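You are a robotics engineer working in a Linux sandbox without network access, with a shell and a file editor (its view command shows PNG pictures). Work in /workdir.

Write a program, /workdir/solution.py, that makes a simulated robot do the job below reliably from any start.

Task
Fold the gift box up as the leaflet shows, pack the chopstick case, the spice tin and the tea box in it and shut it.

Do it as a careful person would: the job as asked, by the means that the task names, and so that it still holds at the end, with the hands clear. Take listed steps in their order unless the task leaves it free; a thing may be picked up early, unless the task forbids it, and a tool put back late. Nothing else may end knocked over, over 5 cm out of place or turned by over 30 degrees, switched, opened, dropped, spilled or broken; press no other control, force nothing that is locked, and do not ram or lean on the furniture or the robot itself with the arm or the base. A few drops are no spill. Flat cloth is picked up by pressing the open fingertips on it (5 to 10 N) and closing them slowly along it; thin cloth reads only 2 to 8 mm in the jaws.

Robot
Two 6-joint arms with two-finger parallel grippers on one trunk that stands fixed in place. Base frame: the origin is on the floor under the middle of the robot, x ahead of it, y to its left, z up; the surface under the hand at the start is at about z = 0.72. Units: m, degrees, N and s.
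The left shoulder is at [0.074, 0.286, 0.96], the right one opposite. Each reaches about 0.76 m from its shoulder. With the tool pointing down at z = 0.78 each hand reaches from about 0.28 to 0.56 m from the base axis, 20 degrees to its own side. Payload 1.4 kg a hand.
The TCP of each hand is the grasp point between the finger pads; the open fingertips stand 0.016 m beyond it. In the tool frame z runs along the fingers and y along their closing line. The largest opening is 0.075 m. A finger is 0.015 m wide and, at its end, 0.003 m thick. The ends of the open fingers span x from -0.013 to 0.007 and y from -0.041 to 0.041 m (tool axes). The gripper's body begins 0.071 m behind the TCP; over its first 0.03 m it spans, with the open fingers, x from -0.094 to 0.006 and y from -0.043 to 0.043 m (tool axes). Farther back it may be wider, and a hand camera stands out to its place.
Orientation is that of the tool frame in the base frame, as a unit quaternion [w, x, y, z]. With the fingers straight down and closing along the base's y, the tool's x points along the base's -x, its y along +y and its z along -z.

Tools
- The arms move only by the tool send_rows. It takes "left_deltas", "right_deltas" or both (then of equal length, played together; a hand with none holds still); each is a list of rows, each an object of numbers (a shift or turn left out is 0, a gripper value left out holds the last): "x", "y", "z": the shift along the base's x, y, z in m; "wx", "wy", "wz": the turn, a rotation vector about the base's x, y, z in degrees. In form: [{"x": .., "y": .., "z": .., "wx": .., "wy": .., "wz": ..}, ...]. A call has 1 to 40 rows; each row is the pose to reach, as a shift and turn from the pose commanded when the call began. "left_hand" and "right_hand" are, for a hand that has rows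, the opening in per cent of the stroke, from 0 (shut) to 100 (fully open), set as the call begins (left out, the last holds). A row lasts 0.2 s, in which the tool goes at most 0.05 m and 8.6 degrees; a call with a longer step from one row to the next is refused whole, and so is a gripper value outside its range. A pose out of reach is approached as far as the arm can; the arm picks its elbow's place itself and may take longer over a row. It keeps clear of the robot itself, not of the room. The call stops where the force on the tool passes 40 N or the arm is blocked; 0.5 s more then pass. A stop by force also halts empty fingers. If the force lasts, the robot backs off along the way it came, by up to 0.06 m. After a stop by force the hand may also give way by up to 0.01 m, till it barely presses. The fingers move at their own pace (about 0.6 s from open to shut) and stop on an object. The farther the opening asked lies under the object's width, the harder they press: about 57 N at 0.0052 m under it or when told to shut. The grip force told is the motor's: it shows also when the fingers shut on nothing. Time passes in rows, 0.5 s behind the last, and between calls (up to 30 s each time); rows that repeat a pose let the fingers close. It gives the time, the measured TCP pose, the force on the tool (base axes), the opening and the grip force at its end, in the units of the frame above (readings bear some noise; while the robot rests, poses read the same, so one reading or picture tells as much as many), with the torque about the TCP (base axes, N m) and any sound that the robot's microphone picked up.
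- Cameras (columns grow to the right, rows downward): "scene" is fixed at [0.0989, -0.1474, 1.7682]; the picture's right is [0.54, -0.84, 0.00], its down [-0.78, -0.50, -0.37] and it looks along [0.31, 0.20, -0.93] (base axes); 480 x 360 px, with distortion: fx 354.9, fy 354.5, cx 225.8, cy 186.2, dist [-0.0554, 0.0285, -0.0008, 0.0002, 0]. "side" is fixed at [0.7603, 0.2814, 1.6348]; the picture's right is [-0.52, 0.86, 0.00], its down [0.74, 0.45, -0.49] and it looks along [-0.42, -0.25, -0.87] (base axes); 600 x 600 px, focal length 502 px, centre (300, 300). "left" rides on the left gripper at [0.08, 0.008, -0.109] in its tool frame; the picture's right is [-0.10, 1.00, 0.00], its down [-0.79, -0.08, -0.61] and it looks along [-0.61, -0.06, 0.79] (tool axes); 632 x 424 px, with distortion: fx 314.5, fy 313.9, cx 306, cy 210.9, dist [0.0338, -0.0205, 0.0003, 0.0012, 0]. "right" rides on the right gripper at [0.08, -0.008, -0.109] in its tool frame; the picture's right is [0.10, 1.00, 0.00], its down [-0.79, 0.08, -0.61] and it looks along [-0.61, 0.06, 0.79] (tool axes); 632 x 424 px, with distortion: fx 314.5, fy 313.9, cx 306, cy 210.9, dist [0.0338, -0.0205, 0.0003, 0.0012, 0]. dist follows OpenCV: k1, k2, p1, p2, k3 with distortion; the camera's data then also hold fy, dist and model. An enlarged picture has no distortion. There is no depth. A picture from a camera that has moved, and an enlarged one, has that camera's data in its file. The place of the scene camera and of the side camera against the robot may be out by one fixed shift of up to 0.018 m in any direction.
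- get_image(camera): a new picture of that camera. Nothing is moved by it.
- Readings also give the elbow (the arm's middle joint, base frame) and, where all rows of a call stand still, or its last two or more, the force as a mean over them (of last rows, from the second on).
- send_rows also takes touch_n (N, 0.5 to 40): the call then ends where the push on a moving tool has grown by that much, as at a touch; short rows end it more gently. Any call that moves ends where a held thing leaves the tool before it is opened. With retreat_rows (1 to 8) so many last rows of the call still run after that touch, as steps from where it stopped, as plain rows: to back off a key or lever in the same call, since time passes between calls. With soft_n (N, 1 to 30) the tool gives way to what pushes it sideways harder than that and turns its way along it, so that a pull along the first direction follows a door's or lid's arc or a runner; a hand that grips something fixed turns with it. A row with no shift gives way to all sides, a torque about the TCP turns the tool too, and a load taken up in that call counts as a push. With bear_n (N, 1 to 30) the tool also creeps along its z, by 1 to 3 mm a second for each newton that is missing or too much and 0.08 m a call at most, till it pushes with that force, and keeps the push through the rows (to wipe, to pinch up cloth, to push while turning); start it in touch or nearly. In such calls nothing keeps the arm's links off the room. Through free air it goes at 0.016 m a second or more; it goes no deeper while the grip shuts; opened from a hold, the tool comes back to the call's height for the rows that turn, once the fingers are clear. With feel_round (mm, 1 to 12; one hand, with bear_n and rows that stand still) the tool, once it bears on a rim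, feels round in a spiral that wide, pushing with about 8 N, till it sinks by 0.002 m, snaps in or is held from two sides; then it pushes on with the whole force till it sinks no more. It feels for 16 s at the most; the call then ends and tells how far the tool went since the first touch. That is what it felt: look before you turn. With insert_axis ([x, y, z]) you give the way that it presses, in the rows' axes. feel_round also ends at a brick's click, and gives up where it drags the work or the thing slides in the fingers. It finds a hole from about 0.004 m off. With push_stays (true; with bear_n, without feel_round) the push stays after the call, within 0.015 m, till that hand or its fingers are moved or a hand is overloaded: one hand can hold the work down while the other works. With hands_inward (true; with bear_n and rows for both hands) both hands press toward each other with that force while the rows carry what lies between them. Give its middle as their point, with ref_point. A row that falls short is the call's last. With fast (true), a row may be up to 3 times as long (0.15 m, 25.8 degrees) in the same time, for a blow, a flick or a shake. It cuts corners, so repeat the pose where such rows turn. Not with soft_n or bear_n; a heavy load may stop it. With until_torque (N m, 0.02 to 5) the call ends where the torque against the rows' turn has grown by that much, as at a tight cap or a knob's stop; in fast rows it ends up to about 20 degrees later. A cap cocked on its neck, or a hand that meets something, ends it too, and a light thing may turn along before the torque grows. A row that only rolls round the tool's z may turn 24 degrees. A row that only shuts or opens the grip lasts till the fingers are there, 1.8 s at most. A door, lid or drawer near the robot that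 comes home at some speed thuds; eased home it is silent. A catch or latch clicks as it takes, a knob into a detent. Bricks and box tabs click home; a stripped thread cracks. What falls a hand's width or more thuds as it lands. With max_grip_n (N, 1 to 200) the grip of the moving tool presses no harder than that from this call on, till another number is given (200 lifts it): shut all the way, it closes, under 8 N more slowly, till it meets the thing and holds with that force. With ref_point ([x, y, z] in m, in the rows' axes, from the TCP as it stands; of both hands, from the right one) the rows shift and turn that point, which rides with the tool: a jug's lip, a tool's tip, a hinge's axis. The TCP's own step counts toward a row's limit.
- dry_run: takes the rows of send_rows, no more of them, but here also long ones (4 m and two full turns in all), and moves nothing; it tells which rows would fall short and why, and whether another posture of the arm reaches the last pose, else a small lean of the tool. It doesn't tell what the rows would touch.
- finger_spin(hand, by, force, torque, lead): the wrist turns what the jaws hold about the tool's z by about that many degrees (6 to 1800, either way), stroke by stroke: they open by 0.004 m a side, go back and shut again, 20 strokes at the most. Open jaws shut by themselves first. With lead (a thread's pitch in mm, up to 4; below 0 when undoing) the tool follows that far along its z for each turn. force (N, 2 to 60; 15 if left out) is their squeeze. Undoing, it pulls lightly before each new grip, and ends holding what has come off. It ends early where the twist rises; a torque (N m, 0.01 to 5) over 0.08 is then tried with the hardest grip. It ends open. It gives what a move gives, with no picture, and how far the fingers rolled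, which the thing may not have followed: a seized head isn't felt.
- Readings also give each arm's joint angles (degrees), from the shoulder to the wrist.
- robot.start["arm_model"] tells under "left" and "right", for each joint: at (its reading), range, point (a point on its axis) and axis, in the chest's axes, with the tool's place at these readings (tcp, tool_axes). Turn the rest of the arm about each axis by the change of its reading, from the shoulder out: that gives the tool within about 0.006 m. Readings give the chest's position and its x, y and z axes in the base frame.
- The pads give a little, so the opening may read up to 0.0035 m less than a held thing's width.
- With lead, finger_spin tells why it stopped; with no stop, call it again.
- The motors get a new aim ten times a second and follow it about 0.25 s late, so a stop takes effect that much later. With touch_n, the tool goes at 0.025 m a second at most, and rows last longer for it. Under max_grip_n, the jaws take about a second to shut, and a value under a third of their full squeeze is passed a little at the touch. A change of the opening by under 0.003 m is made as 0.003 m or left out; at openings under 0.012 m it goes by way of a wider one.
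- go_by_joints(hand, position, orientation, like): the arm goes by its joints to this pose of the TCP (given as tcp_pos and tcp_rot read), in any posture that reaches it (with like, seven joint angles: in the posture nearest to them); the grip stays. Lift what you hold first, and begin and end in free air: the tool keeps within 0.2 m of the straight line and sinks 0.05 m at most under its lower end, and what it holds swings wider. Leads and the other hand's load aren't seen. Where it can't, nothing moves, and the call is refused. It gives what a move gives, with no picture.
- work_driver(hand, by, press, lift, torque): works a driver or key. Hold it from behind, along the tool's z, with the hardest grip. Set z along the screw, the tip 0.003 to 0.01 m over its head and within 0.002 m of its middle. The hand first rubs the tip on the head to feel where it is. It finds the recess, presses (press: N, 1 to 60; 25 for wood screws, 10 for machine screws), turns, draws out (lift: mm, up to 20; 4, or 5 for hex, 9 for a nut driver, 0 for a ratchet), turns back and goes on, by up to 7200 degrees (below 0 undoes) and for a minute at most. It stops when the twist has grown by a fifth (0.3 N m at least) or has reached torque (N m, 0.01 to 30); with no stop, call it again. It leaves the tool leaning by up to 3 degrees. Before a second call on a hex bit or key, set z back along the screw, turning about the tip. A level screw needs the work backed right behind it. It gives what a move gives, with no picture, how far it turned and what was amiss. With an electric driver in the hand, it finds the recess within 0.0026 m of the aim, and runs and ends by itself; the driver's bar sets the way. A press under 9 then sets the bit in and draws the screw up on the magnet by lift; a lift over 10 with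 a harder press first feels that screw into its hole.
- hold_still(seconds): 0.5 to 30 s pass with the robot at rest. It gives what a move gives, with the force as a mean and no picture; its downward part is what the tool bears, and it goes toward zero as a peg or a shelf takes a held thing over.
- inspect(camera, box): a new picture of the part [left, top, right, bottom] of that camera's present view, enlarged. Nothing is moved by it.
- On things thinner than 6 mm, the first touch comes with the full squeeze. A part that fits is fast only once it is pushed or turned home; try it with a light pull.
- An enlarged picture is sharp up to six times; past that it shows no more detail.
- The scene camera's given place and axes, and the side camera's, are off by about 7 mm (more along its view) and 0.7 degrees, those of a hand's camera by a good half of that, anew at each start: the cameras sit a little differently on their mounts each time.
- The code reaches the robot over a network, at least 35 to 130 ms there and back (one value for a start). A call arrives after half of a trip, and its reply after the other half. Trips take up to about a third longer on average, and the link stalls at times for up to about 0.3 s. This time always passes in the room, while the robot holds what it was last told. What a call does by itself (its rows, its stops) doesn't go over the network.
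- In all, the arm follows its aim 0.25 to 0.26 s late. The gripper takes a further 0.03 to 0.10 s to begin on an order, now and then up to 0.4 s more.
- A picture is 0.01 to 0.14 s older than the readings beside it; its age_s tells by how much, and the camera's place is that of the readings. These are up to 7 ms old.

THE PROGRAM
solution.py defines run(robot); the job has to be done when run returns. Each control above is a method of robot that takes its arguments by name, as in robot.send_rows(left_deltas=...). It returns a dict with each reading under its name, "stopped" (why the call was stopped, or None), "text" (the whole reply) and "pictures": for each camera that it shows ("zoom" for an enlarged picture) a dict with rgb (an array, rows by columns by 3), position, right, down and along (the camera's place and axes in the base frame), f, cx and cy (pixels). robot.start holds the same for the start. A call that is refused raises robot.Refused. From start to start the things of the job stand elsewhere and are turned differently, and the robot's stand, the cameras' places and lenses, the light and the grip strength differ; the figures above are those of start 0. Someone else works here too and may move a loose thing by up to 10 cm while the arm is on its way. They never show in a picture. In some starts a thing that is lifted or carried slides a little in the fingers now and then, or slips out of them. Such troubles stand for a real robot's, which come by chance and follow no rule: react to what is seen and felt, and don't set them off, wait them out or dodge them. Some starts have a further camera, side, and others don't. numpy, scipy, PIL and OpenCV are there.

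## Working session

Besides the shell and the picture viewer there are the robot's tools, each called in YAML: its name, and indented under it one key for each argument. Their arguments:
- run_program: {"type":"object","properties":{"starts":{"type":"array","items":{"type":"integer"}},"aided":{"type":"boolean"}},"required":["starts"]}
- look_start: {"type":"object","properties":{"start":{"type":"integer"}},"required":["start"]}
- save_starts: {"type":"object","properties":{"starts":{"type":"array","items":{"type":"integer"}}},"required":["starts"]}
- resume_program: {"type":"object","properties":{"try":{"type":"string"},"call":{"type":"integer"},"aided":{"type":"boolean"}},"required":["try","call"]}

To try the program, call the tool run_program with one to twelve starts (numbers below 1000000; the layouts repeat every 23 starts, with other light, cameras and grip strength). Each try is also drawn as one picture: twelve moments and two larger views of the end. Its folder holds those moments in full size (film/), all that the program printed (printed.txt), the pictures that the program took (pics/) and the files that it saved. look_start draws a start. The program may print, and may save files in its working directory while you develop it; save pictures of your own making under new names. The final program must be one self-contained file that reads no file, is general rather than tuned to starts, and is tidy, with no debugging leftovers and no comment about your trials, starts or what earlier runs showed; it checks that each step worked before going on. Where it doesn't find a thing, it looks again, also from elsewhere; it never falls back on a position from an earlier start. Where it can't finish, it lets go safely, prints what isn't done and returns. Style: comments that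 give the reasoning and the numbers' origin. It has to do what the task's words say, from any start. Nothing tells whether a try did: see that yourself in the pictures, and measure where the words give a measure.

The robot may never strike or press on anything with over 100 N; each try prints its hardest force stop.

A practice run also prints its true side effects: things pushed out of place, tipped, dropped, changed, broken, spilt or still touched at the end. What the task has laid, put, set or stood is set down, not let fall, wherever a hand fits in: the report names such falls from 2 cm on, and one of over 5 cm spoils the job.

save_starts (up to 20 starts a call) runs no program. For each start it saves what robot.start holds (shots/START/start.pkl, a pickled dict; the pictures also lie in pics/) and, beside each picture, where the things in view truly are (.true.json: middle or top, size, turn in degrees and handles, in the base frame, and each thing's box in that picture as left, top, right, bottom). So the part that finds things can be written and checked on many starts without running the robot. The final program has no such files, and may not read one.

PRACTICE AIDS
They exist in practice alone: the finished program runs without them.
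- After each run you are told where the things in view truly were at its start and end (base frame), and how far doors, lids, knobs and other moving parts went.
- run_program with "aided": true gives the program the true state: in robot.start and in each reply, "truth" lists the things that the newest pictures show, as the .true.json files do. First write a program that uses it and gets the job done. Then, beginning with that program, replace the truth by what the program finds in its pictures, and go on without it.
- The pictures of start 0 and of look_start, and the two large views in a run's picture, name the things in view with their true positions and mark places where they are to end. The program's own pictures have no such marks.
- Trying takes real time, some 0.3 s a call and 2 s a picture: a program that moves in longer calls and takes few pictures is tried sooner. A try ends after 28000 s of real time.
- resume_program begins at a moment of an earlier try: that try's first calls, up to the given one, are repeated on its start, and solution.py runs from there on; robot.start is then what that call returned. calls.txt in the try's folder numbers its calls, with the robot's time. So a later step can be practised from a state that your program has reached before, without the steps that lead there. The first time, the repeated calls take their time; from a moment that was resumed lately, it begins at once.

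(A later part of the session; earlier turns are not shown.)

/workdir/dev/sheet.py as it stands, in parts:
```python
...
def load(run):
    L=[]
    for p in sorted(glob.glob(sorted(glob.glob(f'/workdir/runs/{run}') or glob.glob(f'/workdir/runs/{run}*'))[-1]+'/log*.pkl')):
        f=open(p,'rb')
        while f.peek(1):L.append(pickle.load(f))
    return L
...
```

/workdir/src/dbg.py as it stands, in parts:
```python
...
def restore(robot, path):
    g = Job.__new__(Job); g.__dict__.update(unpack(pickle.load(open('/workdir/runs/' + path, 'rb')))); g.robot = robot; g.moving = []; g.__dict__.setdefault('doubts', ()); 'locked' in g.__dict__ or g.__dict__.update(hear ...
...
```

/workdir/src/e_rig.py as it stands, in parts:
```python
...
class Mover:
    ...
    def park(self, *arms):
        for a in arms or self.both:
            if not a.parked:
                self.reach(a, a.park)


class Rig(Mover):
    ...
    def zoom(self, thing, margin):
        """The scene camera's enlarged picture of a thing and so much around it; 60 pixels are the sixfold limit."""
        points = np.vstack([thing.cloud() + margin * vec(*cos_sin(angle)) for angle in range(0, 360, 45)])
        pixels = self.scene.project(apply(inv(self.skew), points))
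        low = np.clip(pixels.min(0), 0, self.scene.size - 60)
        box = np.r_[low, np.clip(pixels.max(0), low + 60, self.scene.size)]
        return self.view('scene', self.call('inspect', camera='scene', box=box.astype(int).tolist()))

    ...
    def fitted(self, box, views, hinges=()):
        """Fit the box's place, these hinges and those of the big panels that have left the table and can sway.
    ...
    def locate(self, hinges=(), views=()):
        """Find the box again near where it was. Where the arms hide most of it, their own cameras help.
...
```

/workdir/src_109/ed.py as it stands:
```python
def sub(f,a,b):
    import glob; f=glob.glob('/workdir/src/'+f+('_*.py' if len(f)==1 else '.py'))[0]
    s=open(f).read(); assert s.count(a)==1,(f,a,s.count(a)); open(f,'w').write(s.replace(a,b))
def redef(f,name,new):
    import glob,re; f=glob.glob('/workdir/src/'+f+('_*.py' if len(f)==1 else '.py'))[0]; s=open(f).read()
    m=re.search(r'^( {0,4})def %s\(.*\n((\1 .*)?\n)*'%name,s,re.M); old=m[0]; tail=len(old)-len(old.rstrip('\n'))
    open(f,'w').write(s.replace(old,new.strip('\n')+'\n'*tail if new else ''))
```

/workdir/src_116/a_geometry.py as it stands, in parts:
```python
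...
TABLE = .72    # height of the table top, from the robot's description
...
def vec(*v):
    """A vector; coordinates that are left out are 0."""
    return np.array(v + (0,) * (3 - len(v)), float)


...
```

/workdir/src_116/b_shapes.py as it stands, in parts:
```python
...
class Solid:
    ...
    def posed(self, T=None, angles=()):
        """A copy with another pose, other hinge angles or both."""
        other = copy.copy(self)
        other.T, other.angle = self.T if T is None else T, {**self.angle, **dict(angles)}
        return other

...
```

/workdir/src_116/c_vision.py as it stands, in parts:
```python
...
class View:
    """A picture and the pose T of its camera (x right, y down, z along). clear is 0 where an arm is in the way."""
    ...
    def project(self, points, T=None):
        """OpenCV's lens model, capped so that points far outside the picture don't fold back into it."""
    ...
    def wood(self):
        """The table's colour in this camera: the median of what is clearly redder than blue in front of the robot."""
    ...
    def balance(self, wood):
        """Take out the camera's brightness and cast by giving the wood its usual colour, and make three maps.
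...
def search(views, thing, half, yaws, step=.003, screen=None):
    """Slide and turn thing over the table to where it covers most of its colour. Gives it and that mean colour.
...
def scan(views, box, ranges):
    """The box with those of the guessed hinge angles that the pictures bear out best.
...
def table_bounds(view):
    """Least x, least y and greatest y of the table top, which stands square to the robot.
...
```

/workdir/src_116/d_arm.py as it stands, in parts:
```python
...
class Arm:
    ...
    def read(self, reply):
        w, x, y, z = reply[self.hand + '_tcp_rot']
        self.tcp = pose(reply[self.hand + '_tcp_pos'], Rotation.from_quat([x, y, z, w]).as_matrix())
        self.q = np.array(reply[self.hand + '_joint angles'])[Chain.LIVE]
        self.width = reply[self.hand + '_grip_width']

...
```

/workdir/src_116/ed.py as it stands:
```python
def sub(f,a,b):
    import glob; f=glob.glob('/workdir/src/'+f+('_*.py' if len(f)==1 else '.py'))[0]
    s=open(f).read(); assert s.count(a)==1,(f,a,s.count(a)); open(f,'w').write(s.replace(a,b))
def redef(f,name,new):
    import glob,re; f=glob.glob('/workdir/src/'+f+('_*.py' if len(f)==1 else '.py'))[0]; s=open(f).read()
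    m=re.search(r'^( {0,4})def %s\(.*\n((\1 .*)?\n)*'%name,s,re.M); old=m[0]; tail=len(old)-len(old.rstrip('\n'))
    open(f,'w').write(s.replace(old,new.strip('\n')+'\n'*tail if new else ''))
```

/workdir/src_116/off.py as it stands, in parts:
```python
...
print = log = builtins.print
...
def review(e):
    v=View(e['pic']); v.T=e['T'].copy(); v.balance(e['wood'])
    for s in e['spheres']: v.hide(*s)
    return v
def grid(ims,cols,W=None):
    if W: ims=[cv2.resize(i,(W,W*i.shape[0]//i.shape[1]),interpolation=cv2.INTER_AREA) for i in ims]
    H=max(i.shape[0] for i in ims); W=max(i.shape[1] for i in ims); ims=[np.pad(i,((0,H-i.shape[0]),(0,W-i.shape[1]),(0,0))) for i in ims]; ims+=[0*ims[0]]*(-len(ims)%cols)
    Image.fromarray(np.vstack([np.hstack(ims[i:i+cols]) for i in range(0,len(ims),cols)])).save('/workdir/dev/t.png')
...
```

```bash
cd /workdir && python3 - <<'E'
import sys; sys.path.insert(0,'src')
from ed import sub,redef
sub('g','''        self.heard, self.doubts = [], [{'lid': range(-20, 11, 5)}]
''','''        self.heard, self.doubts = [], []
''')
redef('e','resolve','''
    def resolve(self, views):
        """Settle the doubts about the hinges; with none, on a box that has a locked side, make sure of the lid."""
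        doubts = self.doubts or [{'lid': range(-20, 11, 3), 'tuck flap': (20, 35, 55)}] * bool(self.locked)
        self.box = self.fitted(self.box, views)
        for ranges in doubts:
            self.box = scan(views, self.box, ranges)
        self.locate([name for ranges in doubts for name in ranges], views)
        self.doubts = []
''')
sub('e','''If it is gone or in doubt, look from either side as well.

        From the sides the box stands against bare wood. The search covers the 10 cm by which it may have been moved.
        """
        self.park()
        if not self.doubts:
''','''If it is gone, in doubt or has a locked side, look from
        either side as well, where it stands against bare wood.

        The search covers the 10 cm by which it may have been moved.
        """
        self.park()
        if not self.doubts and not self.locked:
''')
sub('f','''        self.locate(views=views + [self.zoom(self.box, .04)])
''','''        self.resolve(views + [self.zoom(self.box, .04)])
''')
E
cat > /tmp/q.py <<'E'
exec(open('/workdir/src/off.py').read())
log=lambda *a:0
def test(tag,g,V,t):
    b=g.box; out=[]; t0=time.time()
    for lid,tf in (b.angle['lid'],b.angle['tuck flap']),(8,22),(0,45),(-22,10):
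        g.box=b.posed(angles={'lid':lid,'tuck flap':tf}); g.doubts=[]; g.resolve(V); out.append('%.0f %.0f %.2f'%(g.box.angle['lid'],g.box.angle['tuck flap'],g.box.share))
    print(tag,t,' | '.join(out),'%.1fs'%((time.time()-t0)/4))
L=[e for e in load('125_start1017') if 369<=e['n']<=375]; test('1017',restore(None,'123_start1017/cp_sides.pkl'),[review(e) for e in L],-9)
for d in sorted(glob.glob('/workdir/runs/123_*')):
    m=re.search(r'CHECKPOINT pack (\d+)',open(d+'/out.txt').read())
    if m:
        L=[e for e in load(d.split('/')[-1]) if 'box' in e]
        V=[review(e) for e in [e for e in L if e['n']>int(m[1])][:2]+[e for e in L if e['n']<int(m[1]) and e['tag']=='locate'][-1:]]
        test(d[-4:],restore(None,d[14:]+'/cp_pack.pkl'),V,[e['truth']['lid']['now'] for e in L if e['n']<int(m[1])+7 and 'lid' in e['truth']][-1])
E
python3 /tmp/q.py; sed -n '/def shift/,/def pinch_over/p' src/g_job.py | tail -14; sed -n '/def clamp/,/def roll/p' src/g_job.py | grep -n "study\|locate\|shift\|recheck\|doubts"
```

```text
1017 -9 -11 19 0.64 | -11 19 0.64 | -11 19 0.64 | -11 19 0.64 1.2s
1013 -11.1 -11 19 0.75 | -11 20 0.76 | -11 19 0.75 | -11 19 0.74 1.2s
1014 -7.6 -9 20 0.75 | -9 20 0.75 | -9 20 0.76 | -9 20 0.76 1.2s
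1015 -8.9 -10 19 0.80 | -10 19 0.80 | -10 19 0.80 | -10 19 0.80 1.2s
1016 -9.8 -11 18 0.73 | -11 18 0.73 | -11 18 0.73 | -11 18 0.73 1.3s
1018 -9.2 -10 19 0.61 | -10 19 0.61 | -10 19 0.60 | -10 18 0.63 1.2s
1019 -10.6 -11 15 0.81 | -12 15 0.81 | -12 15 0.81 | -11 15 0.81 1.2s
1026 -8.8 -11 18 0.82 | -11 18 0.82 | -11 18 0.82 | -11 18 0.82 1.2s
1027 -9.9 -11 22 0.80 | -11 22 0.81 | -11 22 0.81 | -11 22 0.81 1.2s
1028 -8.9 -9 17 0.72 | -11 21 0.71 | -11 21 0.71 | -9 17 0.71 1.3s
1034 -7.9 -9 16 0.78 | -9 16 0.78 | -9 16 0.78 | -9 16 0.78 1.2s
1053 -11.5 -12 17 0.82 | -12 17 0.82 | -12 17 0.82 | -12 17 0.82 1.2s
            *_, a, track, grip = max(options, key=lambda option: option[:2])
            self.park(self.arm[-a.s])
            self.reach(a, raised(track[0], .045), .045)
            self.recheck()
            self.move({a: track[0]}, .08)
            self.grip(a, 12)
            self.move({a: track}, .1, 30)
            say(self, 'shifted %s %d' % (a.hand, len(track)))
            self.let_go(a)
            self.box = self.box.posed(track[-1] @ inv(grip))
            self.study()
        raise Failed('the box does not follow the hand')

    def pinch_over(self, a, panel, hinge, attitude):
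15:        self.shift()
17:        self.recheck()
23:            self.locate()
38:        self.doubts = [{'back wall': range(50, 91, 5)}]
```

```bash
cd /workdir; src/mk && src/f 2>&1 | tail -2; src/fin && cp -r src src_126 && cp solution.py final_126.py && diff final_116.py solution.py | grep -c '^[<>]'; python3 -m pyflakes solution.py 2>&1 | head -3
```

```text
CHECKPOINT shut 476 t=0 05:16:04 cpu 83 /tmp/f4
1891 lines; longest 120
64
python3.13: No module named pyflakes
```

run_program:
  starts: [2002,2003,2004,2005,2006,2007,2008,2015,2016,2017,2019,2023]

```text
start 2002: the program ran to its end; ended at 1159 s after 511 calls; force stops 0; side effects: none; picture: runs/126_start2002/film.png
truly, at the start (base frame, m): gift box middle [0.495, -0.05, 0.721], turned 31.0 degrees; chopstick case middle [0.486, 0.221, 0.728], turned -20.0 degrees; gift box inside top [0.493, -0.046, 0.722], turned 31.0 degrees; spice tin middle [0.547, -0.363, 0.729], turned -9.0 degrees; tea box middle [0.386, -0.374, 0.729], turned -160.0 degrees; gift box left lid wing middle [0.314, 0.044, 0.721], turned to 0.0 degrees (shut 90.0, open 0.0); gift box left back ear middle [0.354, -0.036, 0.721], turned to 0.0 degrees (shut 90.0, open 0.0); gift box lid middle [0.405, 0.098, 0.721], turned to -0.0 degrees (shut 90.0, open 0.0); gift box left inner wall middle [0.334, -0.147, 0.721], turned to 0.0 degrees (shut 90.0, open 0.0); gift box tuck flap middle [0.362, 0.169, 0.721], turned to -0.0 degrees (shut 90.0, open 0.0); gift box left wall top middle [0.362, -0.13, 0.721], turned to 0.0 degrees (shut 90.0, open 0.0); gift box left front ear middle [0.442, -0.182, 0.721], turned to -0.0 degrees (shut 90.0, open 0.0); gift box left outer wall middle [0.39, -0.113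, 0.721], turned to -0.0 degrees (shut 90.0, open 0.0); gift box back wall middle [0.449, 0.025, 0.721], turned to -0.0 degrees (shut 90.0, open 0.0); gift box right lid wing middle [0.495, 0.154, 0.721], turned to 0.0 degrees (shut 90.0, open 0.0); gift box front wall middle [0.54, -0.124, 0.721], turned to 0.0 degrees (shut 90.0, open 0.0)
truly, at the end (base frame, m): gift box middle [0.409, -0.003, 0.721], turned -95.0 degrees; chopstick case middle [0.416, -0.002, 0.748], turned -95.0 degrees; gift box inside top [0.413, -0.003, 0.722], turned -95.0 degrees; spice tin middle [0.412, 0.027, 0.731], turned -5.0 degrees; tea box middle [0.405, -0.035, 0.731], turned 175.0 degrees
truly, parts that move: gift box left lid wing turns from 90 (shut) to 0 (open) degrees: 0 at the start, 0 to 170.6 on the way, 93.7 at the end; gift box left back ear turns from 90 (shut) to 0 (open) degrees: 0 at the start, -5.8 to 156 on the way, 89.5 at the end; gift box lid turns from 90 (shut) to 0 (open) degrees: -0 at the start, -25.1 to 91.5 on the way, 91.5 at the end; gift box left inner wall turns from 90 (shut) to 0 (open) degrees: 0 at the start, 0 to 106 on the way, 90.3 at the end; gift box tuck flap turns from 90 (shut) to 0 (open) degrees: -0 at the start, -0 to 114.4 on the way, 88.1 at the end; gift box left wall top turns from 90 (shut) to 0 (open) degrees: 0 at the start, 0 to 104 on the way, 89.8 at the end; gift box left front ear turns from 90 (shut) to 0 (open) degrees: -0 at the start, -19.4 to 166.5 on the way, 89.5 at the end; gift box left outer wall turns from 90 (shut) to 0 (open) degrees: -0 at the start, -0 to 90.4 on the way, 89.6 at the end
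edges: the chopstick case has been moved
The box is folded, packed and shut.

start 2003: the program ran to its end; ended at 1348 s after 573 calls; force stops 0; side effects: none; picture: runs/126_start2003/film.png
truly, at the start (base frame, m): gift box middle [0.433, -0.024, 0.721], turned -174.0 degrees; chopstick case middle [0.48, 0.209, 0.728], turned 40.0 degrees; gift box inside top [0.433, -0.028, 0.722], turned -174.0 degrees; spice tin middle [0.451, -0.385, 0.729], turned -95.0 degrees; tea box middle [0.365, -0.458, 0.729], turned 43.0 degrees; gift box tuck flap middle [0.462, -0.278, 0.721], turned to -0.0 degrees (shut 90.0, open 0.0); gift box right lid wing middle [0.348, -0.209, 0.721], turned to 0.0 degrees (shut 90.0, open 0.0); gift box lid middle [0.453, -0.196, 0.721], turned to -0.0 degrees (shut 90.0, open 0.0); gift box right back ear middle [0.33, -0.122, 0.721], turned to 0.0 degrees (shut 90.0, open 0.0); gift box back wall middle [0.443, -0.111, 0.721], turned to -0.0 degrees (shut 90.0, open 0.0); gift box right front ear middle [0.311, 0.048, 0.721], turned to -0.0 degrees (shut 90.0, open 0.0); gift box left lid wing middle [0.558, -0.185, 0.721], turned to 0.0 degrees (shut 90.0, open 0.0); gift box right wall top middle [0.279, -0.042, 0.721], turned to 0.0 degrees (shut 90.0, open 0.0); gift box right inner wall middle [0.246, -0.045, 0.721], turned to 0.0 degrees (shut 90.0, open 0.0); gift box right outer wall middle [0.312, -0.038, 0.721], turned to -0.0 degrees (shut 90.0, open 0.0); gift box front wall middle [0.423, 0.062, 0.721], turned to 0.0 degrees (shut 90.0, open 0.0)
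truly, at the end (base frame, m): gift box middle [0.41, -0.005, 0.721], turned -96.0 degrees; chopstick case middle [0.419, -0.007, 0.748], turned -97.0 degrees; gift box inside top [0.414, -0.005, 0.722], turned -96.0 degrees; spice tin middle [0.411, 0.027, 0.731], turned -7.0 degrees; tea box middle [0.405, -0.035, 0.731], turned -7.0 degrees
truly, parts that move: gift box tuck flap turns from 90 (shut) to 0 (open) degrees: -0 at the start, -0 to 114.2 on the way, 88.1 at the end; gift box right lid wing turns from 90 (shut) to 0 (open) degrees: 0 at the start, 0 to 171.6 on the way, 95.2 at the end; gift box lid turns from 90 (shut) to 0 (open) degrees: -0 at the start, -22.8 to 91.5 on the way, 91.5 at the end; gift box right back ear turns from 90 (shut) to 0 (open) degrees: 0 at the start, -3.9 to 158.2 on the way, 89.5 at the end; gift box back wall turns from 90 (shut) to 0 (open) degrees: -0 at the start, -0 to 140.8 on the way, 90.7 at the end; gift box right front ear turns from 90 (shut) to 0 (open) degrees: -0 at the start, -19 to 167.5 on the way, 89.5 at the end; gift box left lid wing turns from 90 (shut) to 0 (open) degrees: 0 at the start, -5 to 172 on the way, 96.4 at the end; gift box right wall top turns from 90 (shut) to 0 (open) degrees: 0 at the start, 0 to 103.6 on the way, 87.4 at the end
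The box is folded, packed and shut.

start 2004: the program ran to its end; ended at 1237 s after 535 calls; force stops 0; side effects: none; picture: runs/126_start2004/film.png
truly, at the start (base frame, m): gift box middle [0.449, 0.077, 0.721], turned -137.0 degrees; chopstick case middle [0.574, 0.401, 0.728], turned -34.0 degrees; gift box inside top [0.451, 0.074, 0.722], turned -137.0 degrees; spice tin middle [0.441, -0.386, 0.729], turned 38.0 degrees; tea box middle [0.389, -0.174, 0.729], turned -84.0 degrees; gift box right lid wing middle [0.489, -0.123, 0.721], turned to 0.0 degrees (shut 90.0, open 0.0); gift box right back ear middle [0.423, -0.062, 0.721], turned to 0.0 degrees (shut 90.0, open 0.0); gift box right inner wall middle [0.31, -0.05, 0.721], turned to 0.0 degrees (shut 90.0, open 0.0); gift box right wall top middle [0.334, -0.028, 0.721], turned to 0.0 degrees (shut 90.0, open 0.0); gift box right outer wall middle [0.359, -0.005, 0.721], turned to -0.0 degrees (shut 90.0, open 0.0); gift box lid middle [0.566, -0.05, 0.721], turned to -0.0 degrees (shut 90.0, open 0.0); gift box back wall middle [0.508, 0.013, 0.721], turned to -0.0 degrees (shut 90.0, open 0.0); gift box tuck flap middle [0.622, -0.111, 0.721], turned to -0.0 degrees (shut 90.0, open 0.0); gift box right front ear middle [0.308, 0.064, 0.721], turned to -0.0 degrees (shut 90.0, open 0.0); gift box front wall middle [0.39, 0.141, 0.721], turned to 0.0 degrees (shut 90.0, open 0.0); gift box left lid wing middle [0.644, 0.021, 0.721], turned to 0.0 degrees (shut 90.0, open 0.0)
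truly, at the end (base frame, m): gift box middle [0.405, 0.007, 0.721], turned -90.0 degrees; chopstick case middle [0.412, 0.008, 0.748], turned -90.0 degrees; gift box inside top [0.409, 0.007, 0.722], turned -90.0 degrees; spice tin middle [0.407, 0.037, 0.731], turned 0.0 degrees; tea box middle [0.408, -0.023, 0.731], turned 180.0 degrees
truly, parts that move: gift box right lid wing turns from 90 (shut) to 0 (open) degrees: 0 at the start, 0 to 168.8 on the way, 93.4 at the end; gift box right back ear turns from 90 (shut) to 0 (open) degrees: 0 at the start, -5.2 to 160 on the way, 89.5 at the end; gift box right inner wall turns from 90 (shut) to 0 (open) degrees: 0 at the start, 0 to 106.9 on the way, 91.8 at the end; gift box right wall top turns from 90 (shut) to 0 (open) degrees: 0 at the start, 0 to 103.9 on the way, 88.3 at the end; gift box right outer wall turns from 90 (shut) to 0 (open) degrees: -0 at the start, -0 to 90.4 on the way, 89.6 at the end; gift box lid turns from 90 (shut) to 0 (open) degrees: -0 at the start, -24.6 to 91.5 on the way, 91.5 at the end; gift box back wall turns from 90 (shut) to 0 (open) degrees: -0 at the start, -0 to 141.9 on the way, 90.7 at the end; gift box tuck flap turns from 90 (shut) to 0 (open) degrees: -0 at the start, -0 to 119.2 on the way, 88.1 at the end
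pack: the chopstick case has been moved
The box is folded, packed and shut.

start 2005: the program ran to its end; ended at 1473 s after 660 calls; force stops 1, the hardest at 46 N; side effects: none; picture: runs/126_start2005/film.png
truly, at the start (base frame, m): gift box middle [0.332, 0.069, 0.721], turned -90.0 degrees; chopstick case middle [0.431, 0.337, 0.728], turned 170.0 degrees; gift box inside top [0.336, 0.069, 0.722], turned -90.0 degrees; spice tin middle [0.288, -0.252, 0.729], turned 9.0 degrees; tea box middle [0.471, -0.228, 0.729], turned 17.0 degrees; gift box left back ear middle [0.418, 0.182, 0.721], turned to 0.0 degrees (shut 90.0, open 0.0); gift box right inner wall middle [0.332, -0.119, 0.721], turned to 0.0 degrees (shut 90.0, open 0.0); gift box left wall top middle [0.333, 0.224, 0.721], turned to 0.0 degrees (shut 90.0, open 0.0); gift box left outer wall middle [0.333, 0.191, 0.721], turned to -0.0 degrees (shut 90.0, open 0.0); gift box left inner wall middle [0.333, 0.257, 0.721], turned to 0.0 degrees (shut 90.0, open 0.0); gift box right wall top middle [0.332, -0.087, 0.721], turned to 0.0 degrees (shut 90.0, open 0.0); gift box right outer wall middle [0.332, -0.053, 0.721], turned to -0.0 degrees (shut 90.0, open 0.0); gift box left lid wing middle [0.507, 0.174, 0.721], turned to 0.0 degrees (shut 90.0, open 0.0); gift box right back ear middle [0.417, -0.045, 0.721], turned to 0.0 degrees (shut 90.0, open 0.0); gift box back wall middle [0.419, 0.068, 0.721], turned to -0.0 degrees (shut 90.0, open 0.0); gift box left front ear middle [0.247, 0.182, 0.721], turned to -0.0 degrees (shut 90.0, open 0.0)
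truly, at the end (base frame, m): gift box middle [0.403, 0.004, 0.721], turned -85.0 degrees; chopstick case middle [0.413, 0.007, 0.748], turned 94.0 degrees; spice tin middle [0.404, 0.034, 0.731], turned 4.0 degrees
truly, parts that move: gift box left back ear turns from 90 (shut) to 0 (open) degrees: 0 at the start, -4.9 to 158.1 on the way, 89.5 at the end; gift box right inner wall turns from 90 (shut) to 0 (open) degrees: 0 at the start, -0.3 to 106.6 on the way, 91.8 at the end; gift box left wall top turns from 90 (shut) to 0 (open) degrees: 0 at the start, -0.1 to 103.8 on the way, 88.5 at the end; gift box left outer wall turns from 90 (shut) to 0 (open) degrees: -0 at the start, -0 to 90.4 on the way, 89.6 at the end; gift box left inner wall turns from 90 (shut) to 0 (open) degrees: 0 at the start, -0.1 to 105.2 on the way, 91.7 at the end; gift box right wall top turns from 90 (shut) to 0 (open) degrees: 0 at the start, -0.3 to 103.9 on the way, 88.2 at the end; gift box right outer wall turns from 90 (shut) to 0 (open) degrees: -0 at the start, -0 to 90.4 on the way, 89.6 at the end; gift box left lid wing turns from 90 (shut) to 0 (open) degrees: 0 at the start, -2.1 to 169 on the way, 92.8 at the end
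ears: a hand fell short
ears: the box is not where and as it should be
ears: the box has been moved
ears: the right front ear is folded by only 1 degrees
ears: the box is not where and as it should be
The box is folded, packed and shut.

start 2006: the program ran to its end; ended at 1317 s after 573 calls; force stops 0; side effects: none; picture: runs/126_start2006/film.png
truly, at the start (base frame, m): gift box middle [0.355, -0.066, 0.721], turned -177.0 degrees; chopstick case middle [0.447, 0.12, 0.728], turned 0.0 degrees; gift box inside top [0.356, -0.07, 0.722], turned -177.0 degrees; spice tin middle [0.294, -0.393, 0.729], turned -86.0 degrees; tea box middle [0.413, -0.488, 0.729], turned 20.0 degrees; gift box right front ear middle [0.238, 0.014, 0.721], turned to -0.0 degrees (shut 90.0, open 0.0); gift box front wall middle [0.351, 0.02, 0.721], turned to 0.0 degrees (shut 90.0, open 0.0); gift box right outer wall middle [0.233, -0.072, 0.721], turned to -0.0 degrees (shut 90.0, open 0.0); gift box right wall top middle [0.2, -0.074, 0.721], turned to -0.0 degrees (shut 90.0, open 0.0); gift box right inner wall middle [0.167, -0.075, 0.721], turned to -0.0 degrees (shut 90.0, open 0.0); gift box right back ear middle [0.246, -0.157, 0.721], turned to 0.0 degrees (shut 90.0, open 0.0); gift box back wall middle [0.36, -0.153, 0.721], turned to -0.0 degrees (shut 90.0, open 0.0); gift box left front ear middle [0.464, 0.025, 0.721], turned to -0.0 degrees (shut 90.0, open 0.0); gift box right lid wing middle [0.258, -0.245, 0.721], turned to 0.0 degrees (shut 90.0, open 0.0); gift box lid middle [0.364, -0.239, 0.721], turned to -0.0 degrees (shut 90.0, open 0.0); gift box left outer wall middle [0.477, -0.06, 0.721], turned to -0.0 degrees (shut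 90.0, open 0.0)
truly, at the end (base frame, m): gift box middle [0.416, 0.008, 0.721], turned -90.0 degrees; chopstick case middle [0.42, 0.009, 0.748], turned -88.0 degrees; gift box inside top [0.42, 0.008, 0.722], turned -90.0 degrees; spice tin middle [0.416, 0.037, 0.731], turned 1.0 degrees; tea box middle [0.418, -0.023, 0.731], turned 2.0 degrees
truly, parts that move: gift box right front ear turns from 90 (shut) to 0 (open) degrees: -0 at the start, -12.8 to 165.8 on the way, 89.5 at the end; gift box front wall turns from 90 (shut) to 0 (open) degrees: 0 at the start, -0.1 to 147.1 on the way, 89.4 at the end; gift box right outer wall turns from 90 (shut) to 0 (open) degrees: -0 at the start, -0 to 90.4 on the way, 89.6 at the end; gift box right wall top turns from 90 (shut) to 0 (open) degrees: -0 at the start, -0 to 103.9 on the way, 87.9 at the end; gift box right inner wall turns from 90 (shut) to 0 (open) degrees: -0 at the start, -0 to 106.6 on the way, 92.1 at the end; gift box right back ear turns from 90 (shut) to 0 (open) degrees: 0 at the start, -6.2 to 161.7 on the way, 89.5 at the end; gift box back wall turns from 90 (shut) to 0 (open) degrees: -0 at the start, -0 to 142.6 on the way, 90.7 at the end; gift box left front ear turns from 90 (shut) to 0 (open) degrees: -0 at the start, -12.8 to 167.6 on the way, 89.5 at the end
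The box is folded, packed and shut.

start 2007: the program ran to its end; ended at 1336 s after 587 calls; force stops 0; side effects: none; picture: runs/126_start2007/film.png
truly, at the start (base frame, m): gift box middle [0.535, 0.062, 0.721], turned 64.0 degrees; chopstick case middle [0.534, 0.348, 0.728], turned -128.0 degrees; gift box inside top [0.531, 0.063, 0.722], turned 64.0 degrees; spice tin middle [0.404, -0.322, 0.729], turned 117.0 degrees; tea box middle [0.478, -0.229, 0.729], turned -178.0 degrees; gift box tuck flap middle [0.305, 0.174, 0.721], turned to -0.0 degrees (shut 90.0, open 0.0); gift box lid middle [0.38, 0.137, 0.721], turned to -0.0 degrees (shut 90.0, open 0.0); gift box right lid wing middle [0.425, 0.233, 0.721], turned to 0.0 degrees (shut 90.0, open 0.0); gift box left inner wall middle [0.453, -0.108, 0.721], turned to 0.0 degrees (shut 90.0, open 0.0); gift box left wall top middle [0.467, -0.078, 0.721], turned to 0.0 degrees (shut 90.0, open 0.0); gift box back wall middle [0.457, 0.1, 0.721], turned to -0.0 degrees (shut 90.0, open 0.0); gift box left lid wing middle [0.332, 0.043, 0.721], turned to 0.0 degrees (shut 90.0, open 0.0); gift box left back ear middle [0.409, -0.003, 0.721], turned to 0.0 degrees (shut 90.0, open 0.0); gift box left outer wall middle [0.482, -0.048, 0.721], turned to -0.0 degrees (shut 90.0, open 0.0); gift box right back ear middle [0.508, 0.201, 0.721], turned to 0.0 degrees (shut 90.0, open 0.0); gift box left front ear middle [0.562, -0.078, 0.721], turned to -0.0 degrees (shut 90.0, open 0.0)
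truly, at the end (base frame, m): gift box middle [0.398, -0.002, 0.721], turned -93.0 degrees; chopstick case middle [0.408, -0.002, 0.748], turned 86.0 degrees; gift box inside top [0.402, -0.002, 0.722], turned -93.0 degrees; tea box middle [0.402, -0.035, 0.731], turned 177.0 degrees
truly, parts that move: gift box tuck flap turns from 90 (shut) to 0 (open) degrees: -0 at the start, -0 to 121.2 on the way, 88.1 at the end; gift box lid turns from 90 (shut) to 0 (open) degrees: -0 at the start, -22.7 to 91.5 on the way, 91.5 at the end; gift box right lid wing turns from 90 (shut) to 0 (open) degrees: 0 at the start, -5.4 to 169.9 on the way, 94 at the end; gift box left inner wall turns from 90 (shut) to 0 (open) degrees: 0 at the start, 0 to 103.7 on the way, 91.6 at the end; gift box left wall top turns from 90 (shut) to 0 (open) degrees: 0 at the start, 0 to 103.8 on the way, 88.5 at the end; gift box back wall turns from 90 (shut) to 0 (open) degrees: -0 at the start, -0 to 139.5 on the way, 90.7 at the end; gift box left lid wing turns from 90 (shut) to 0 (open) degrees: 0 at the start, 0 to 172 on the way, 95 at the end; gift box left back ear turns from 90 (shut) to 0 (open) degrees: 0 at the start, -2.5 to 155.2 on the way, 89.5 at the end
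The box is folded, packed and shut.

start 2008: the program ran to its end; ended at 1277 s after 548 calls; force stops 0; side effects: none; picture: runs/126_start2008/film.png
truly, at the start (base frame, m): gift box middle [0.429, -0.045, 0.721], turned -125.0 degrees; chopstick case middle [0.494, 0.314, 0.728], turned 161.0 degrees; gift box inside top [0.433, -0.047, 0.722], turned -125.0 degrees; spice tin middle [0.351, -0.318, 0.729], turned 116.0 degrees; tea box middle [0.598, -0.391, 0.729], turned 30.0 degrees; gift box front wall middle [0.358, 0.005, 0.721], turned to 0.0 degrees (shut 90.0, open 0.0); gift box left front ear middle [0.424, 0.097, 0.721], turned to -0.0 degrees (shut 90.0, open 0.0); gift box right inner wall middle [0.322, -0.199, 0.721], turned to 0.0 degrees (shut 90.0, open 0.0); gift box right wall top middle [0.34, -0.172, 0.721], turned to 0.0 degrees (shut 90.0, open 0.0); gift box right outer wall middle [0.359, -0.145, 0.721], turned to -0.0 degrees (shut 90.0, open 0.0); gift box right back ear middle [0.434, -0.186, 0.721], turned to 0.0 degrees (shut 90.0, open 0.0); gift box left outer wall middle [0.499, 0.055, 0.721], turned to -0.0 degrees (shut 90.0, open 0.0); gift box right front ear middle [0.295, -0.088, 0.721], turned to -0.0 degrees (shut 90.0, open 0.0); gift box right lid wing middle [0.511, -0.231, 0.721], turned to 0.0 degrees (shut 90.0, open 0.0); gift box left wall top middle [0.518, 0.083, 0.721], turned to 0.0 degrees (shut 90.0, open 0.0); gift box left inner wall middle [0.537, 0.109, 0.721], turned to 0.0 degrees (shut 90.0, open 0.0)
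truly, at the end (base frame, m): gift box middle [0.415, -0.003, 0.721], turned -95.0 degrees; chopstick case middle [0.419, -0.004, 0.748], turned 86.0 degrees; gift box inside top [0.419, -0.004, 0.722], turned -95.0 degrees; spice tin middle [0.419, 0.029, 0.731], turned 176.0 degrees; tea box middle [0.417, -0.036, 0.731], turned -5.0 degrees
truly, parts that move: gift box front wall turns from 90 (shut) to 0 (open) degrees: 0 at the start, 0 to 147.7 on the way, 89.4 at the end; gift box left front ear turns from 90 (shut) to 0 (open) degrees: -0 at the start, -14.1 to 167.5 on the way, 89.5 at the end; gift box right inner wall turns from 90 (shut) to 0 (open) degrees: 0 at the start, 0 to 107.7 on the way, 91.5 at the end; gift box right wall top turns from 90 (shut) to 0 (open) degrees: 0 at the start, 0 to 103.8 on the way, 88.6 at the end; gift box right outer wall turns from 90 (shut) to 0 (open) degrees: -0 at the start, -0 to 90.4 on the way, 89.6 at the end; gift box right back ear turns from 90 (shut) to 0 (open) degrees: 0 at the start, -4.8 to 163.9 on the way, 89.5 at the end; gift box left outer wall turns from 90 (shut) to 0 (open) degrees: -0 at the start, -0 to 90.4 on the way, 89.6 at the end; gift box right front ear turns from 90 (shut) to 0 (open) degrees: -0 at the start, -14.1 to 166.3 on the way, 89.5 at the end
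The box is folded, packed and shut.

start 2015: the program ran to its end; ended at 1195 s after 531 calls; force stops 0; side effects: none; picture: runs/126_start2015/film.png
truly, at the start (base frame, m): gift box middle [0.49, 0.027, 0.721], turned 40.0 degrees; chopstick case middle [0.591, 0.422, 0.728], turned 3.0 degrees; gift box inside top [0.487, 0.03, 0.722], turned 40.0 degrees; spice tin middle [0.582, -0.237, 0.729], turned -108.0 degrees; tea box middle [0.685, -0.31, 0.729], turned 72.0 degrees; gift box lid middle [0.378, 0.159, 0.721], turned to -0.0 degrees (shut 90.0, open 0.0); gift box tuck flap middle [0.325, 0.222, 0.721], turned to -0.0 degrees (shut 90.0, open 0.0); gift box left lid wing middle [0.296, 0.092, 0.721], turned to 0.0 degrees (shut 90.0, open 0.0); gift box right lid wing middle [0.458, 0.228, 0.721], turned to 0.0 degrees (shut 90.0, open 0.0); gift box back wall middle [0.433, 0.094, 0.721], turned to -0.0 degrees (shut 90.0, open 0.0); gift box left back ear middle [0.348, 0.019, 0.721], turned to 0.0 degrees (shut 90.0, open 0.0); gift box right back ear middle [0.521, 0.165, 0.721], turned to 0.0 degrees (shut 90.0, open 0.0); gift box left outer wall middle [0.396, -0.052, 0.721], turned to -0.0 degrees (shut 90.0, open 0.0); gift box right outer wall middle [0.583, 0.105, 0.721], turned to -0.0 degrees (shut 90.0, open 0.0); gift box left wall top middle [0.371, -0.073, 0.721], turned to -0.0 degrees (shut 90.0, open 0.0); gift box right wall top middle [0.608, 0.127, 0.721], turned to -0.0 degrees (shut 90.0, open 0.0)
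truly, at the end (base frame, m): gift box middle [0.415, -0.003, 0.721], turned -89.0 degrees; chopstick case middle [0.419, -0.005, 0.748], turned -88.0 degrees; gift box inside top [0.419, -0.003, 0.722], turned -89.0 degrees; spice tin middle [0.416, 0.025, 0.731], turned -179.0 degrees; tea box middle [0.413, -0.036, 0.731], turned 1.0 degrees
truly, parts that move: gift box lid turns from 90 (shut) to 0 (open) degrees: -0 at the start, -22 to 91.5 on the way, 91.5 at the end; gift box tuck flap turns from 90 (shut) to 0 (open) degrees: -0 at the start, -0 to 120.3 on the way, 88.1 at the end; gift box left lid wing turns from 90 (shut) to 0 (open) degrees: 0 at the start, 0 to 167.7 on the way, 93.1 at the end; gift box right lid wing turns from 90 (shut) to 0 (open) degrees: 0 at the start, -4.5 to 169.8 on the way, 94.1 at the end; gift box back wall turns from 90 (shut) to 0 (open) degrees: -0 at the start, -0 to 141.2 on the way, 90.7 at the end; gift box left back ear turns from 90 (shut) to 0 (open) degrees: 0 at the start, -4.3 to 157.8 on the way, 89.5 at the end; gift box right back ear turns from 90 (shut) to 0 (open) degrees: 0 at the start, -4.3 to 158 on the way, 89.5 at the end; gift box left outer wall turns from 90 (shut) to 0 (open) degrees: -0 at the start, -0.5 to 90.4 on the way, 89.6 at the end
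The box is folded, packed and shut.

start 2016: the program ran to its end; ended at 1344 s after 568 calls; force stops 0; side effects: none; picture: runs/126_start2016/film.png
truly, at the start (base frame, m): gift box middle [0.475, -0.102, 0.721], turned 91.0 degrees; chopstick case middle [0.307, 0.097, 0.728], turned -177.0 degrees; gift box inside top [0.471, -0.102, 0.722], turned 91.0 degrees; spice tin middle [0.384, -0.432, 0.729], turned -134.0 degrees; tea box middle [0.539, -0.422, 0.729], turned -163.0 degrees; gift box right lid wing middle [0.299, 0.0, 0.721], turned to 0.0 degrees (shut 90.0, open 0.0); gift box right back ear middle [0.387, 0.009, 0.721], turned to 0.0 degrees (shut 90.0, open 0.0); gift box lid middle [0.303, -0.106, 0.721], turned to -0.0 degrees (shut 90.0, open 0.0); gift box left inner wall middle [0.48, -0.29, 0.721], turned to 0.0 degrees (shut 90.0, open 0.0); gift box tuck flap middle [0.22, -0.108, 0.721], turned to -0.0 degrees (shut 90.0, open 0.0); gift box left back ear middle [0.393, -0.217, 0.721], turned to 0.0 degrees (shut 90.0, open 0.0); gift box left wall top middle [0.479, -0.257, 0.721], turned to 0.0 degrees (shut 90.0, open 0.0); gift box left lid wing middle [0.304, -0.212, 0.721], turned to 0.0 degrees (shut 90.0, open 0.0); gift box back wall middle [0.388, -0.104, 0.721], turned to -0.0 degrees (shut 90.0, open 0.0); gift box right wall top middle [0.472, 0.053, 0.721], turned to 0.0 degrees (shut 90.0, open 0.0); gift box left outer wall middle [0.478, -0.224, 0.721], turned to -0.0 degrees (shut 90.0, open 0.0)
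truly, at the end (base frame, m): gift box middle [0.428, 0.006, 0.721], turned -91.0 degrees; chopstick case middle [0.437, 0.007, 0.748], turned 90.0 degrees; gift box inside top [0.432, 0.006, 0.722], turned -91.0 degrees; spice tin middle [0.432, 0.037, 0.731], turned 179.0 degrees; tea box middle [0.432, -0.025, 0.731], turned 180.0 degrees
truly, parts that move: gift box right lid wing turns from 90 (shut) to 0 (open) degrees: 0 at the start, 0 to 172 on the way, 94.8 at the end; gift box right back ear turns from 90 (shut) to 0 (open) degrees: 0 at the start, -6.1 to 161.8 on the way, 89.5 at the end; gift box lid turns from 90 (shut) to 0 (open) degrees: -0 at the start, -27.4 to 91.5 on the way, 91.5 at the end; gift box left inner wall turns from 90 (shut) to 0 (open) degrees: 0 at the start, 0 to 107.2 on the way, 91.3 at the end; gift box tuck flap turns from 90 (shut) to 0 (open) degrees: -0 at the start, -0 to 122.7 on the way, 88.1 at the end; gift box left back ear turns from 90 (shut) to 0 (open) degrees: 0 at the start, -6.1 to 158.9 on the way, 89.5 at the end; gift box left wall top turns from 90 (shut) to 0 (open) degrees: 0 at the start, 0 to 103.8 on the way, 88.8 at the end; gift box left lid wing turns from 90 (shut) to 0 (open) degrees: 0 at the start, -0.1 to 168.2 on the way, 92.4 at the end
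The box is folded, packed and shut.

start 2017: the program ran to its end; ended at 1154 s after 512 calls; force stops 0; side effects: none; picture: runs/126_start2017/film.png
truly, at the start (base frame, m): gift box middle [0.444, -0.075, 0.721], turned 44.0 degrees; chopstick case middle [0.449, 0.325, 0.728], turned -9.0 degrees; gift box inside top [0.441, -0.072, 0.722], turned 44.0 degrees; spice tin middle [0.435, -0.403, 0.729], turned -22.0 degrees; tea box middle [0.526, -0.336, 0.729], turned -86.0 degrees; gift box lid middle [0.325, 0.05, 0.721], turned to -0.0 degrees (shut 90.0, open 0.0); gift box tuck flap middle [0.268, 0.11, 0.721], turned to -0.0 degrees (shut 90.0, open 0.0); gift box right lid wing middle [0.401, 0.124, 0.721], turned to 0.0 degrees (shut 90.0, open 0.0); gift box back wall middle [0.384, -0.012, 0.721], turned to -0.0 degrees (shut 90.0, open 0.0); gift box left lid wing middle [0.248, -0.022, 0.721], turned to 0.0 degrees (shut 90.0, open 0.0); gift box right back ear middle [0.467, 0.065, 0.721], turned to 0.0 degrees (shut 90.0, open 0.0); gift box left back ear middle [0.303, -0.091, 0.721], turned to 0.0 degrees (shut 90.0, open 0.0); gift box right outer wall middle [0.533, 0.009, 0.721], turned to -0.0 degrees (shut 90.0, open 0.0); gift box right wall top middle [0.557, 0.032, 0.721], turned to 0.0 degrees (shut 90.0, open 0.0); gift box left outer wall middle [0.356, -0.159, 0.721], turned to -0.0 degrees (shut 90.0, open 0.0); gift box right inner wall middle [0.58, 0.055, 0.721], turned to 0.0 degrees (shut 90.0, open 0.0)
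truly, at the end (base frame, m): gift box middle [0.407, 0.004, 0.721], turned -91.0 degrees; chopstick case middle [0.413, 0.006, 0.748], turned -92.0 degrees; gift box inside top [0.411, 0.004, 0.722], turned -91.0 degrees; spice tin middle [0.394, 0.032, 0.731], turned -10.0 degrees; tea box middle [0.407, -0.028, 0.731], turned 0.0 degrees
truly, parts that move: gift box lid turns from 90 (shut) to 0 (open) degrees: -0 at the start, -24.3 to 91.5 on the way, 91.5 at the end; gift box tuck flap turns from 90 (shut) to 0 (open) degrees: -0 at the start, -0 to 123.3 on the way, 88.1 at the end; gift box right lid wing turns from 90 (shut) to 0 (open) degrees: 0 at the start, -5.5 to 169.6 on the way, 93.5 at the end; gift box back wall turns from 90 (shut) to 0 (open) degrees: -0 at the start, -0 to 141.3 on the way, 90.7 at the end; gift box left lid wing turns from 90 (shut) to 0 (open) degrees: 0 at the start, 0 to 169.6 on the way, 93.2 at the end; gift box right back ear turns from 90 (shut) to 0 (open) degrees: 0 at the start, -4.5 to 160.9 on the way, 89.5 at the end; gift box left back ear turns from 90 (shut) to 0 (open) degrees: 0 at the start, -4.5 to 154.8 on the way, 89.5 at the end; gift box right outer wall turns from 90 (shut) to 0 (open) degrees: -0 at the start, -0.1 to 90.4 on the way, 89.6 at the end
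The box is folded, packed and shut.

start 2019: the program ran to its end; ended at 104 s after 87 calls; force stops 0; side effects: none; picture: runs/126_start2019/film.png
truly, at the start (base frame, m): gift box middle [0.56, -0.128, 0.721], turned 73.0 degrees; chopstick case middle [0.484, 0.2, 0.728], turned -4.0 degrees; gift box inside top [0.556, -0.127, 0.722], turned 73.0 degrees; spice tin middle [0.41, -0.491, 0.729], turned 117.0 degrees; tea box middle [0.38, -0.299, 0.729], turned -9.0 degrees; gift box tuck flap middle [0.315, -0.054, 0.721], turned to -0.0 degrees (shut 90.0, open 0.0); gift box left lid wing middle [0.362, -0.179, 0.721], turned to 0.0 degrees (shut 90.0, open 0.0); gift box left back ear middle [0.445, -0.211, 0.721], turned to 0.0 degrees (shut 90.0, open 0.0); gift box left inner wall middle [0.505, -0.308, 0.721], turned to 0.0 degrees (shut 90.0, open 0.0); gift box right lid wing middle [0.424, 0.024, 0.721], turned to 0.0 degrees (shut 90.0, open 0.0); gift box lid middle [0.394, -0.078, 0.721], turned to -0.0 degrees (shut 90.0, open 0.0); gift box left wall top middle [0.515, -0.276, 0.721], turned to 0.0 degrees (shut 90.0, open 0.0); gift box left outer wall middle [0.524, -0.245, 0.721], turned to -0.0 degrees (shut 90.0, open 0.0); gift box back wall middle [0.476, -0.103, 0.721], turned to -0.0 degrees (shut 90.0, open 0.0); gift box right back ear middle [0.511, 0.005, 0.721], turned to 0.0 degrees (shut 90.0, open 0.0); gift box left front ear middle [0.609, -0.261, 0.721], turned to -0.0 degrees (shut 90.0, open 0.0)
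truly, at the end (base frame, m): gift box middle [0.56, -0.128, 0.721], turned 73.0 degrees; chopstick case middle [0.484, 0.2, 0.728], turned -4.0 degrees; gift box inside top [0.556, -0.127, 0.722], turned 73.0 degrees; spice tin middle [0.41, -0.491, 0.729], turned 117.0 degrees; tea box middle [0.501, -0.44, 0.729], turned 1.0 degrees; gift box left inner wall middle [0.505, -0.308, 0.721], turned to 0.0 degrees (shut 90.0, open 0.0); gift box left wall top middle [0.515, -0.276, 0.721], turned to 0.0 degrees (shut 90.0, open 0.0); gift box left lid wing middle [0.362, -0.179, 0.721], turned to 0.0 degrees (shut 90.0, open 0.0); gift box left back ear middle [0.445, -0.211, 0.721], turned to 0.0 degrees (shut 90.0, open 0.0); gift box left outer wall middle [0.524, -0.245, 0.721], turned to -0.0 degrees (shut 90.0, open 0.0)
truly, parts that move: gift box tuck flap turns from 90 (shut) to 0 (open) degrees: -0 at the start, -0 to -0 on the way, -0 at the end; gift box left lid wing turns from 90 (shut) to 0 (open) degrees: 0 at the start, 0 to 0 on the way, 0 at the end; gift box left back ear turns from 90 (shut) to 0 (open) degrees: 0 at the start, 0 to 0 on the way, 0 at the end; gift box left inner wall turns from 90 (shut) to 0 (open) degrees: 0 at the start, 0 to 0 on the way, 0 at the end; gift box right lid wing turns from 90 (shut) to 0 (open) degrees: 0 at the start, 0 to 0 on the way, 0 at the end; gift box lid turns from 90 (shut) to 0 (open) degrees: -0 at the start, -0 to -0 on the way, -0 at the end; gift box left wall top turns from 90 (shut) to 0 (open) degrees: 0 at the start, 0 to 0 on the way, 0 at the end; gift box left outer wall turns from 90 (shut) to 0 (open) degrees: -0 at the start, -0 to -0 on the way, -0 at the end
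edges: there is no room for the chopstick case
edges: there is no room for the chopstick case
edges: there is no room for the chopstick case
edges: there is no room for the chopstick case
edges: there is no room for the chopstick case
edges: there is no room for the chopstick case
edges: there is no room for the chopstick case
Not done: raise the ends of the flat box; fold up the front and the back wall; fold in the left ears; fold in the right ears; roll in the right side wall; roll in the left side wall; pack the spice tin; pack the tea box; pack the chopstick case; clear the way for the flaps; fold the right wing; fold the left wing; fold the tuck flap; shut the lid

start 2023: the program ran to its end; ended at 1263 s after 570 calls; force stops 0; side effects: none; picture: runs/126_start2023/film.png
truly, at the start (base frame, m): gift box middle [0.404, 0.079, 0.721], turned 179.0 degrees; chopstick case middle [0.383, 0.356, 0.728], turned 117.0 degrees; gift box inside top [0.404, 0.075, 0.722], turned 179.0 degrees; spice tin middle [0.348, -0.298, 0.729], turned 100.0 degrees; tea box middle [0.525, -0.253, 0.729], turned 178.0 degrees; gift box right lid wing middle [0.296, -0.094, 0.721], turned to 0.0 degrees (shut 90.0, open 0.0); gift box right front ear middle [0.292, 0.166, 0.721], turned to -0.0 degrees (shut 90.0, open 0.0); gift box lid middle [0.402, -0.094, 0.721], turned to -0.0 degrees (shut 90.0, open 0.0); gift box right back ear middle [0.29, -0.005, 0.721], turned to 0.0 degrees (shut 90.0, open 0.0); gift box tuck flap middle [0.401, -0.177, 0.721], turned to -0.0 degrees (shut 90.0, open 0.0); gift box right outer wall middle [0.282, 0.08, 0.721], turned to -0.0 degrees (shut 90.0, open 0.0); gift box right wall top middle [0.249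, 0.081, 0.721], turned to -0.0 degrees (shut 90.0, open 0.0); gift box back wall middle [0.403, -0.008, 0.721], turned to -0.0 degrees (shut 90.0, open 0.0); gift box front wall middle [0.405, 0.165, 0.721], turned to 0.0 degrees (shut 90.0, open 0.0); gift box right inner wall middle [0.216, 0.081, 0.721], turned to -0.0 degrees (shut 90.0, open 0.0); gift box left lid wing middle [0.507, -0.097, 0.721], turned to 0.0 degrees (shut 90.0, open 0.0)
truly, at the end (base frame, m): gift box middle [0.403, -0.003, 0.721], turned -98.0 degrees; chopstick case middle [0.407, -0.003, 0.748], turned 82.0 degrees; gift box inside top [0.407, -0.003, 0.722], turned -98.0 degrees; spice tin middle [0.402, 0.026, 0.731], turned 172.0 degrees; tea box middle [0.405, -0.034, 0.731], turned 172.0 degrees
truly, parts that move: gift box right lid wing turns from 90 (shut) to 0 (open) degrees: 0 at the start, 0 to 166 on the way, 91.3 at the end; gift box right front ear turns from 90 (shut) to 0 (open) degrees: -0 at the start, -14.7 to 166.2 on the way, 89.5 at the end; gift box lid turns from 90 (shut) to 0 (open) degrees: -0 at the start, -24.8 to 91.5 on the way, 91.5 at the end; gift box right back ear turns from 90 (shut) to 0 (open) degrees: 0 at the start, -6 to 160.7 on the way, 89.5 at the end; gift box tuck flap turns from 90 (shut) to 0 (open) degrees: -0 at the start, -0 to 114.6 on the way, 88.1 at the end; gift box right outer wall turns from 90 (shut) to 0 (open) degrees: -0 at the start, -0 to 90.4 on the way, 89.6 at the end; gift box right wall top turns from 90 (shut) to 0 (open) degrees: -0 at the start, -0 to 103.8 on the way, 87.6 at the end; gift box back wall turns from 90 (shut) to 0 (open) degrees: -0 at the start, -0 to 142.5 on the way, 90.7 at the end
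The box is folded, packed and shut.
```

```bash
cd /workdir; cat > src/t20.py <<'E'
exec(open('/workdir/src/off.py').read())
import json
def pic(f):
    p=json.load(open(f[:-4]+'.json')); p['rgb']=np.array(Image.open(f).convert('RGB')); return p
if __name__=='__main__':
  for d in sorted(glob.glob('/workdir/runs/12[36]_*')+glob.glob('/workdir/runs/116_*')):
    f=sorted(glob.glob(d+'/pics/*_scene.png'))[1]; v=View(pic(f)); v.balance(v.wood()); s=int(d[-4:]); b=table_bounds(v)
    print('%d(%d) %.2f %.2f %.2f;'%(s,s%23,*b),end=' ')
    if s==2019:
        im=pic(f)['rgb'].copy()
        for P in [vec(x,y,TABLE) for x in np.arange(.2,.8,.02) for y in b[1:]]+[vec(b[0],y,TABLE) for y in np.arange(-.6,.6,.02)]: cv2.circle(im,tuple(v.project(P).astype(int).tolist()),1,(0,255,0),-1)
        grid([im],1)
E
python3 src/t20.py
```

```text
1012(0) 0.18 -0.65 0.56; 1020(8) 0.32 -0.55 0.65; 1021(9) 0.16 -0.70 0.63; 1022(10) 0.15 -0.60 0.56; 1023(11) 0.19 -0.70 0.49; 1024(12) 0.23 -0.52 0.55; 1025(13) 0.22 -0.58 0.60; 1029(17) 0.21 -0.46 0.57; 1030(18) 0.26 -0.74 0.44; 1031(19) 0.34 -0.65 0.55; 1032(20) 0.21 -0.70 0.46; 1033(21) 0.30 -0.64 0.54; 1013(1) 0.26 -0.76 0.44; 1014(2) 0.21 -0.63 0.56; 1015(3) 0.22 -0.57 0.62; 1016(4) 0.17 -0.42 0.57; 1017(5) 0.16 -0.77 0.43; 1018(6) 0.32 -0.57 0.63; 1019(7) 0.24 -0.85 0.57; 1026(14) 0.30 -0.55 0.63; 1027(15) 0.17 -0.70 0.48; 1028(16) 0.23 -0.62 0.55; 1034(22) 0.22 -0.56 0.62; 1053(18) 0.28 -0.74 0.45; 2002(1) 0.28 -0.75 0.44; 2003(2) 0.17 -0.64 0.55; 2004(3) 0.23 -0.54 0.66; 2005(4) 0.19 -0.60 0.60; 2006(5) 0.14 -0.76 0.46; 2007(6) 0.33 -0.55 0.65; 2008(7) 0.28 -0.62 0.58; 2015(14) 0.14 -0.52 0.67; 2016(15) 0.16 -0.71 0.47; 2017(16) 0.20 -0.64 0.56; 2019(18) 0.25 -0.74 0.41; 2023(22) 0.22 -0.56 0.63; 
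```

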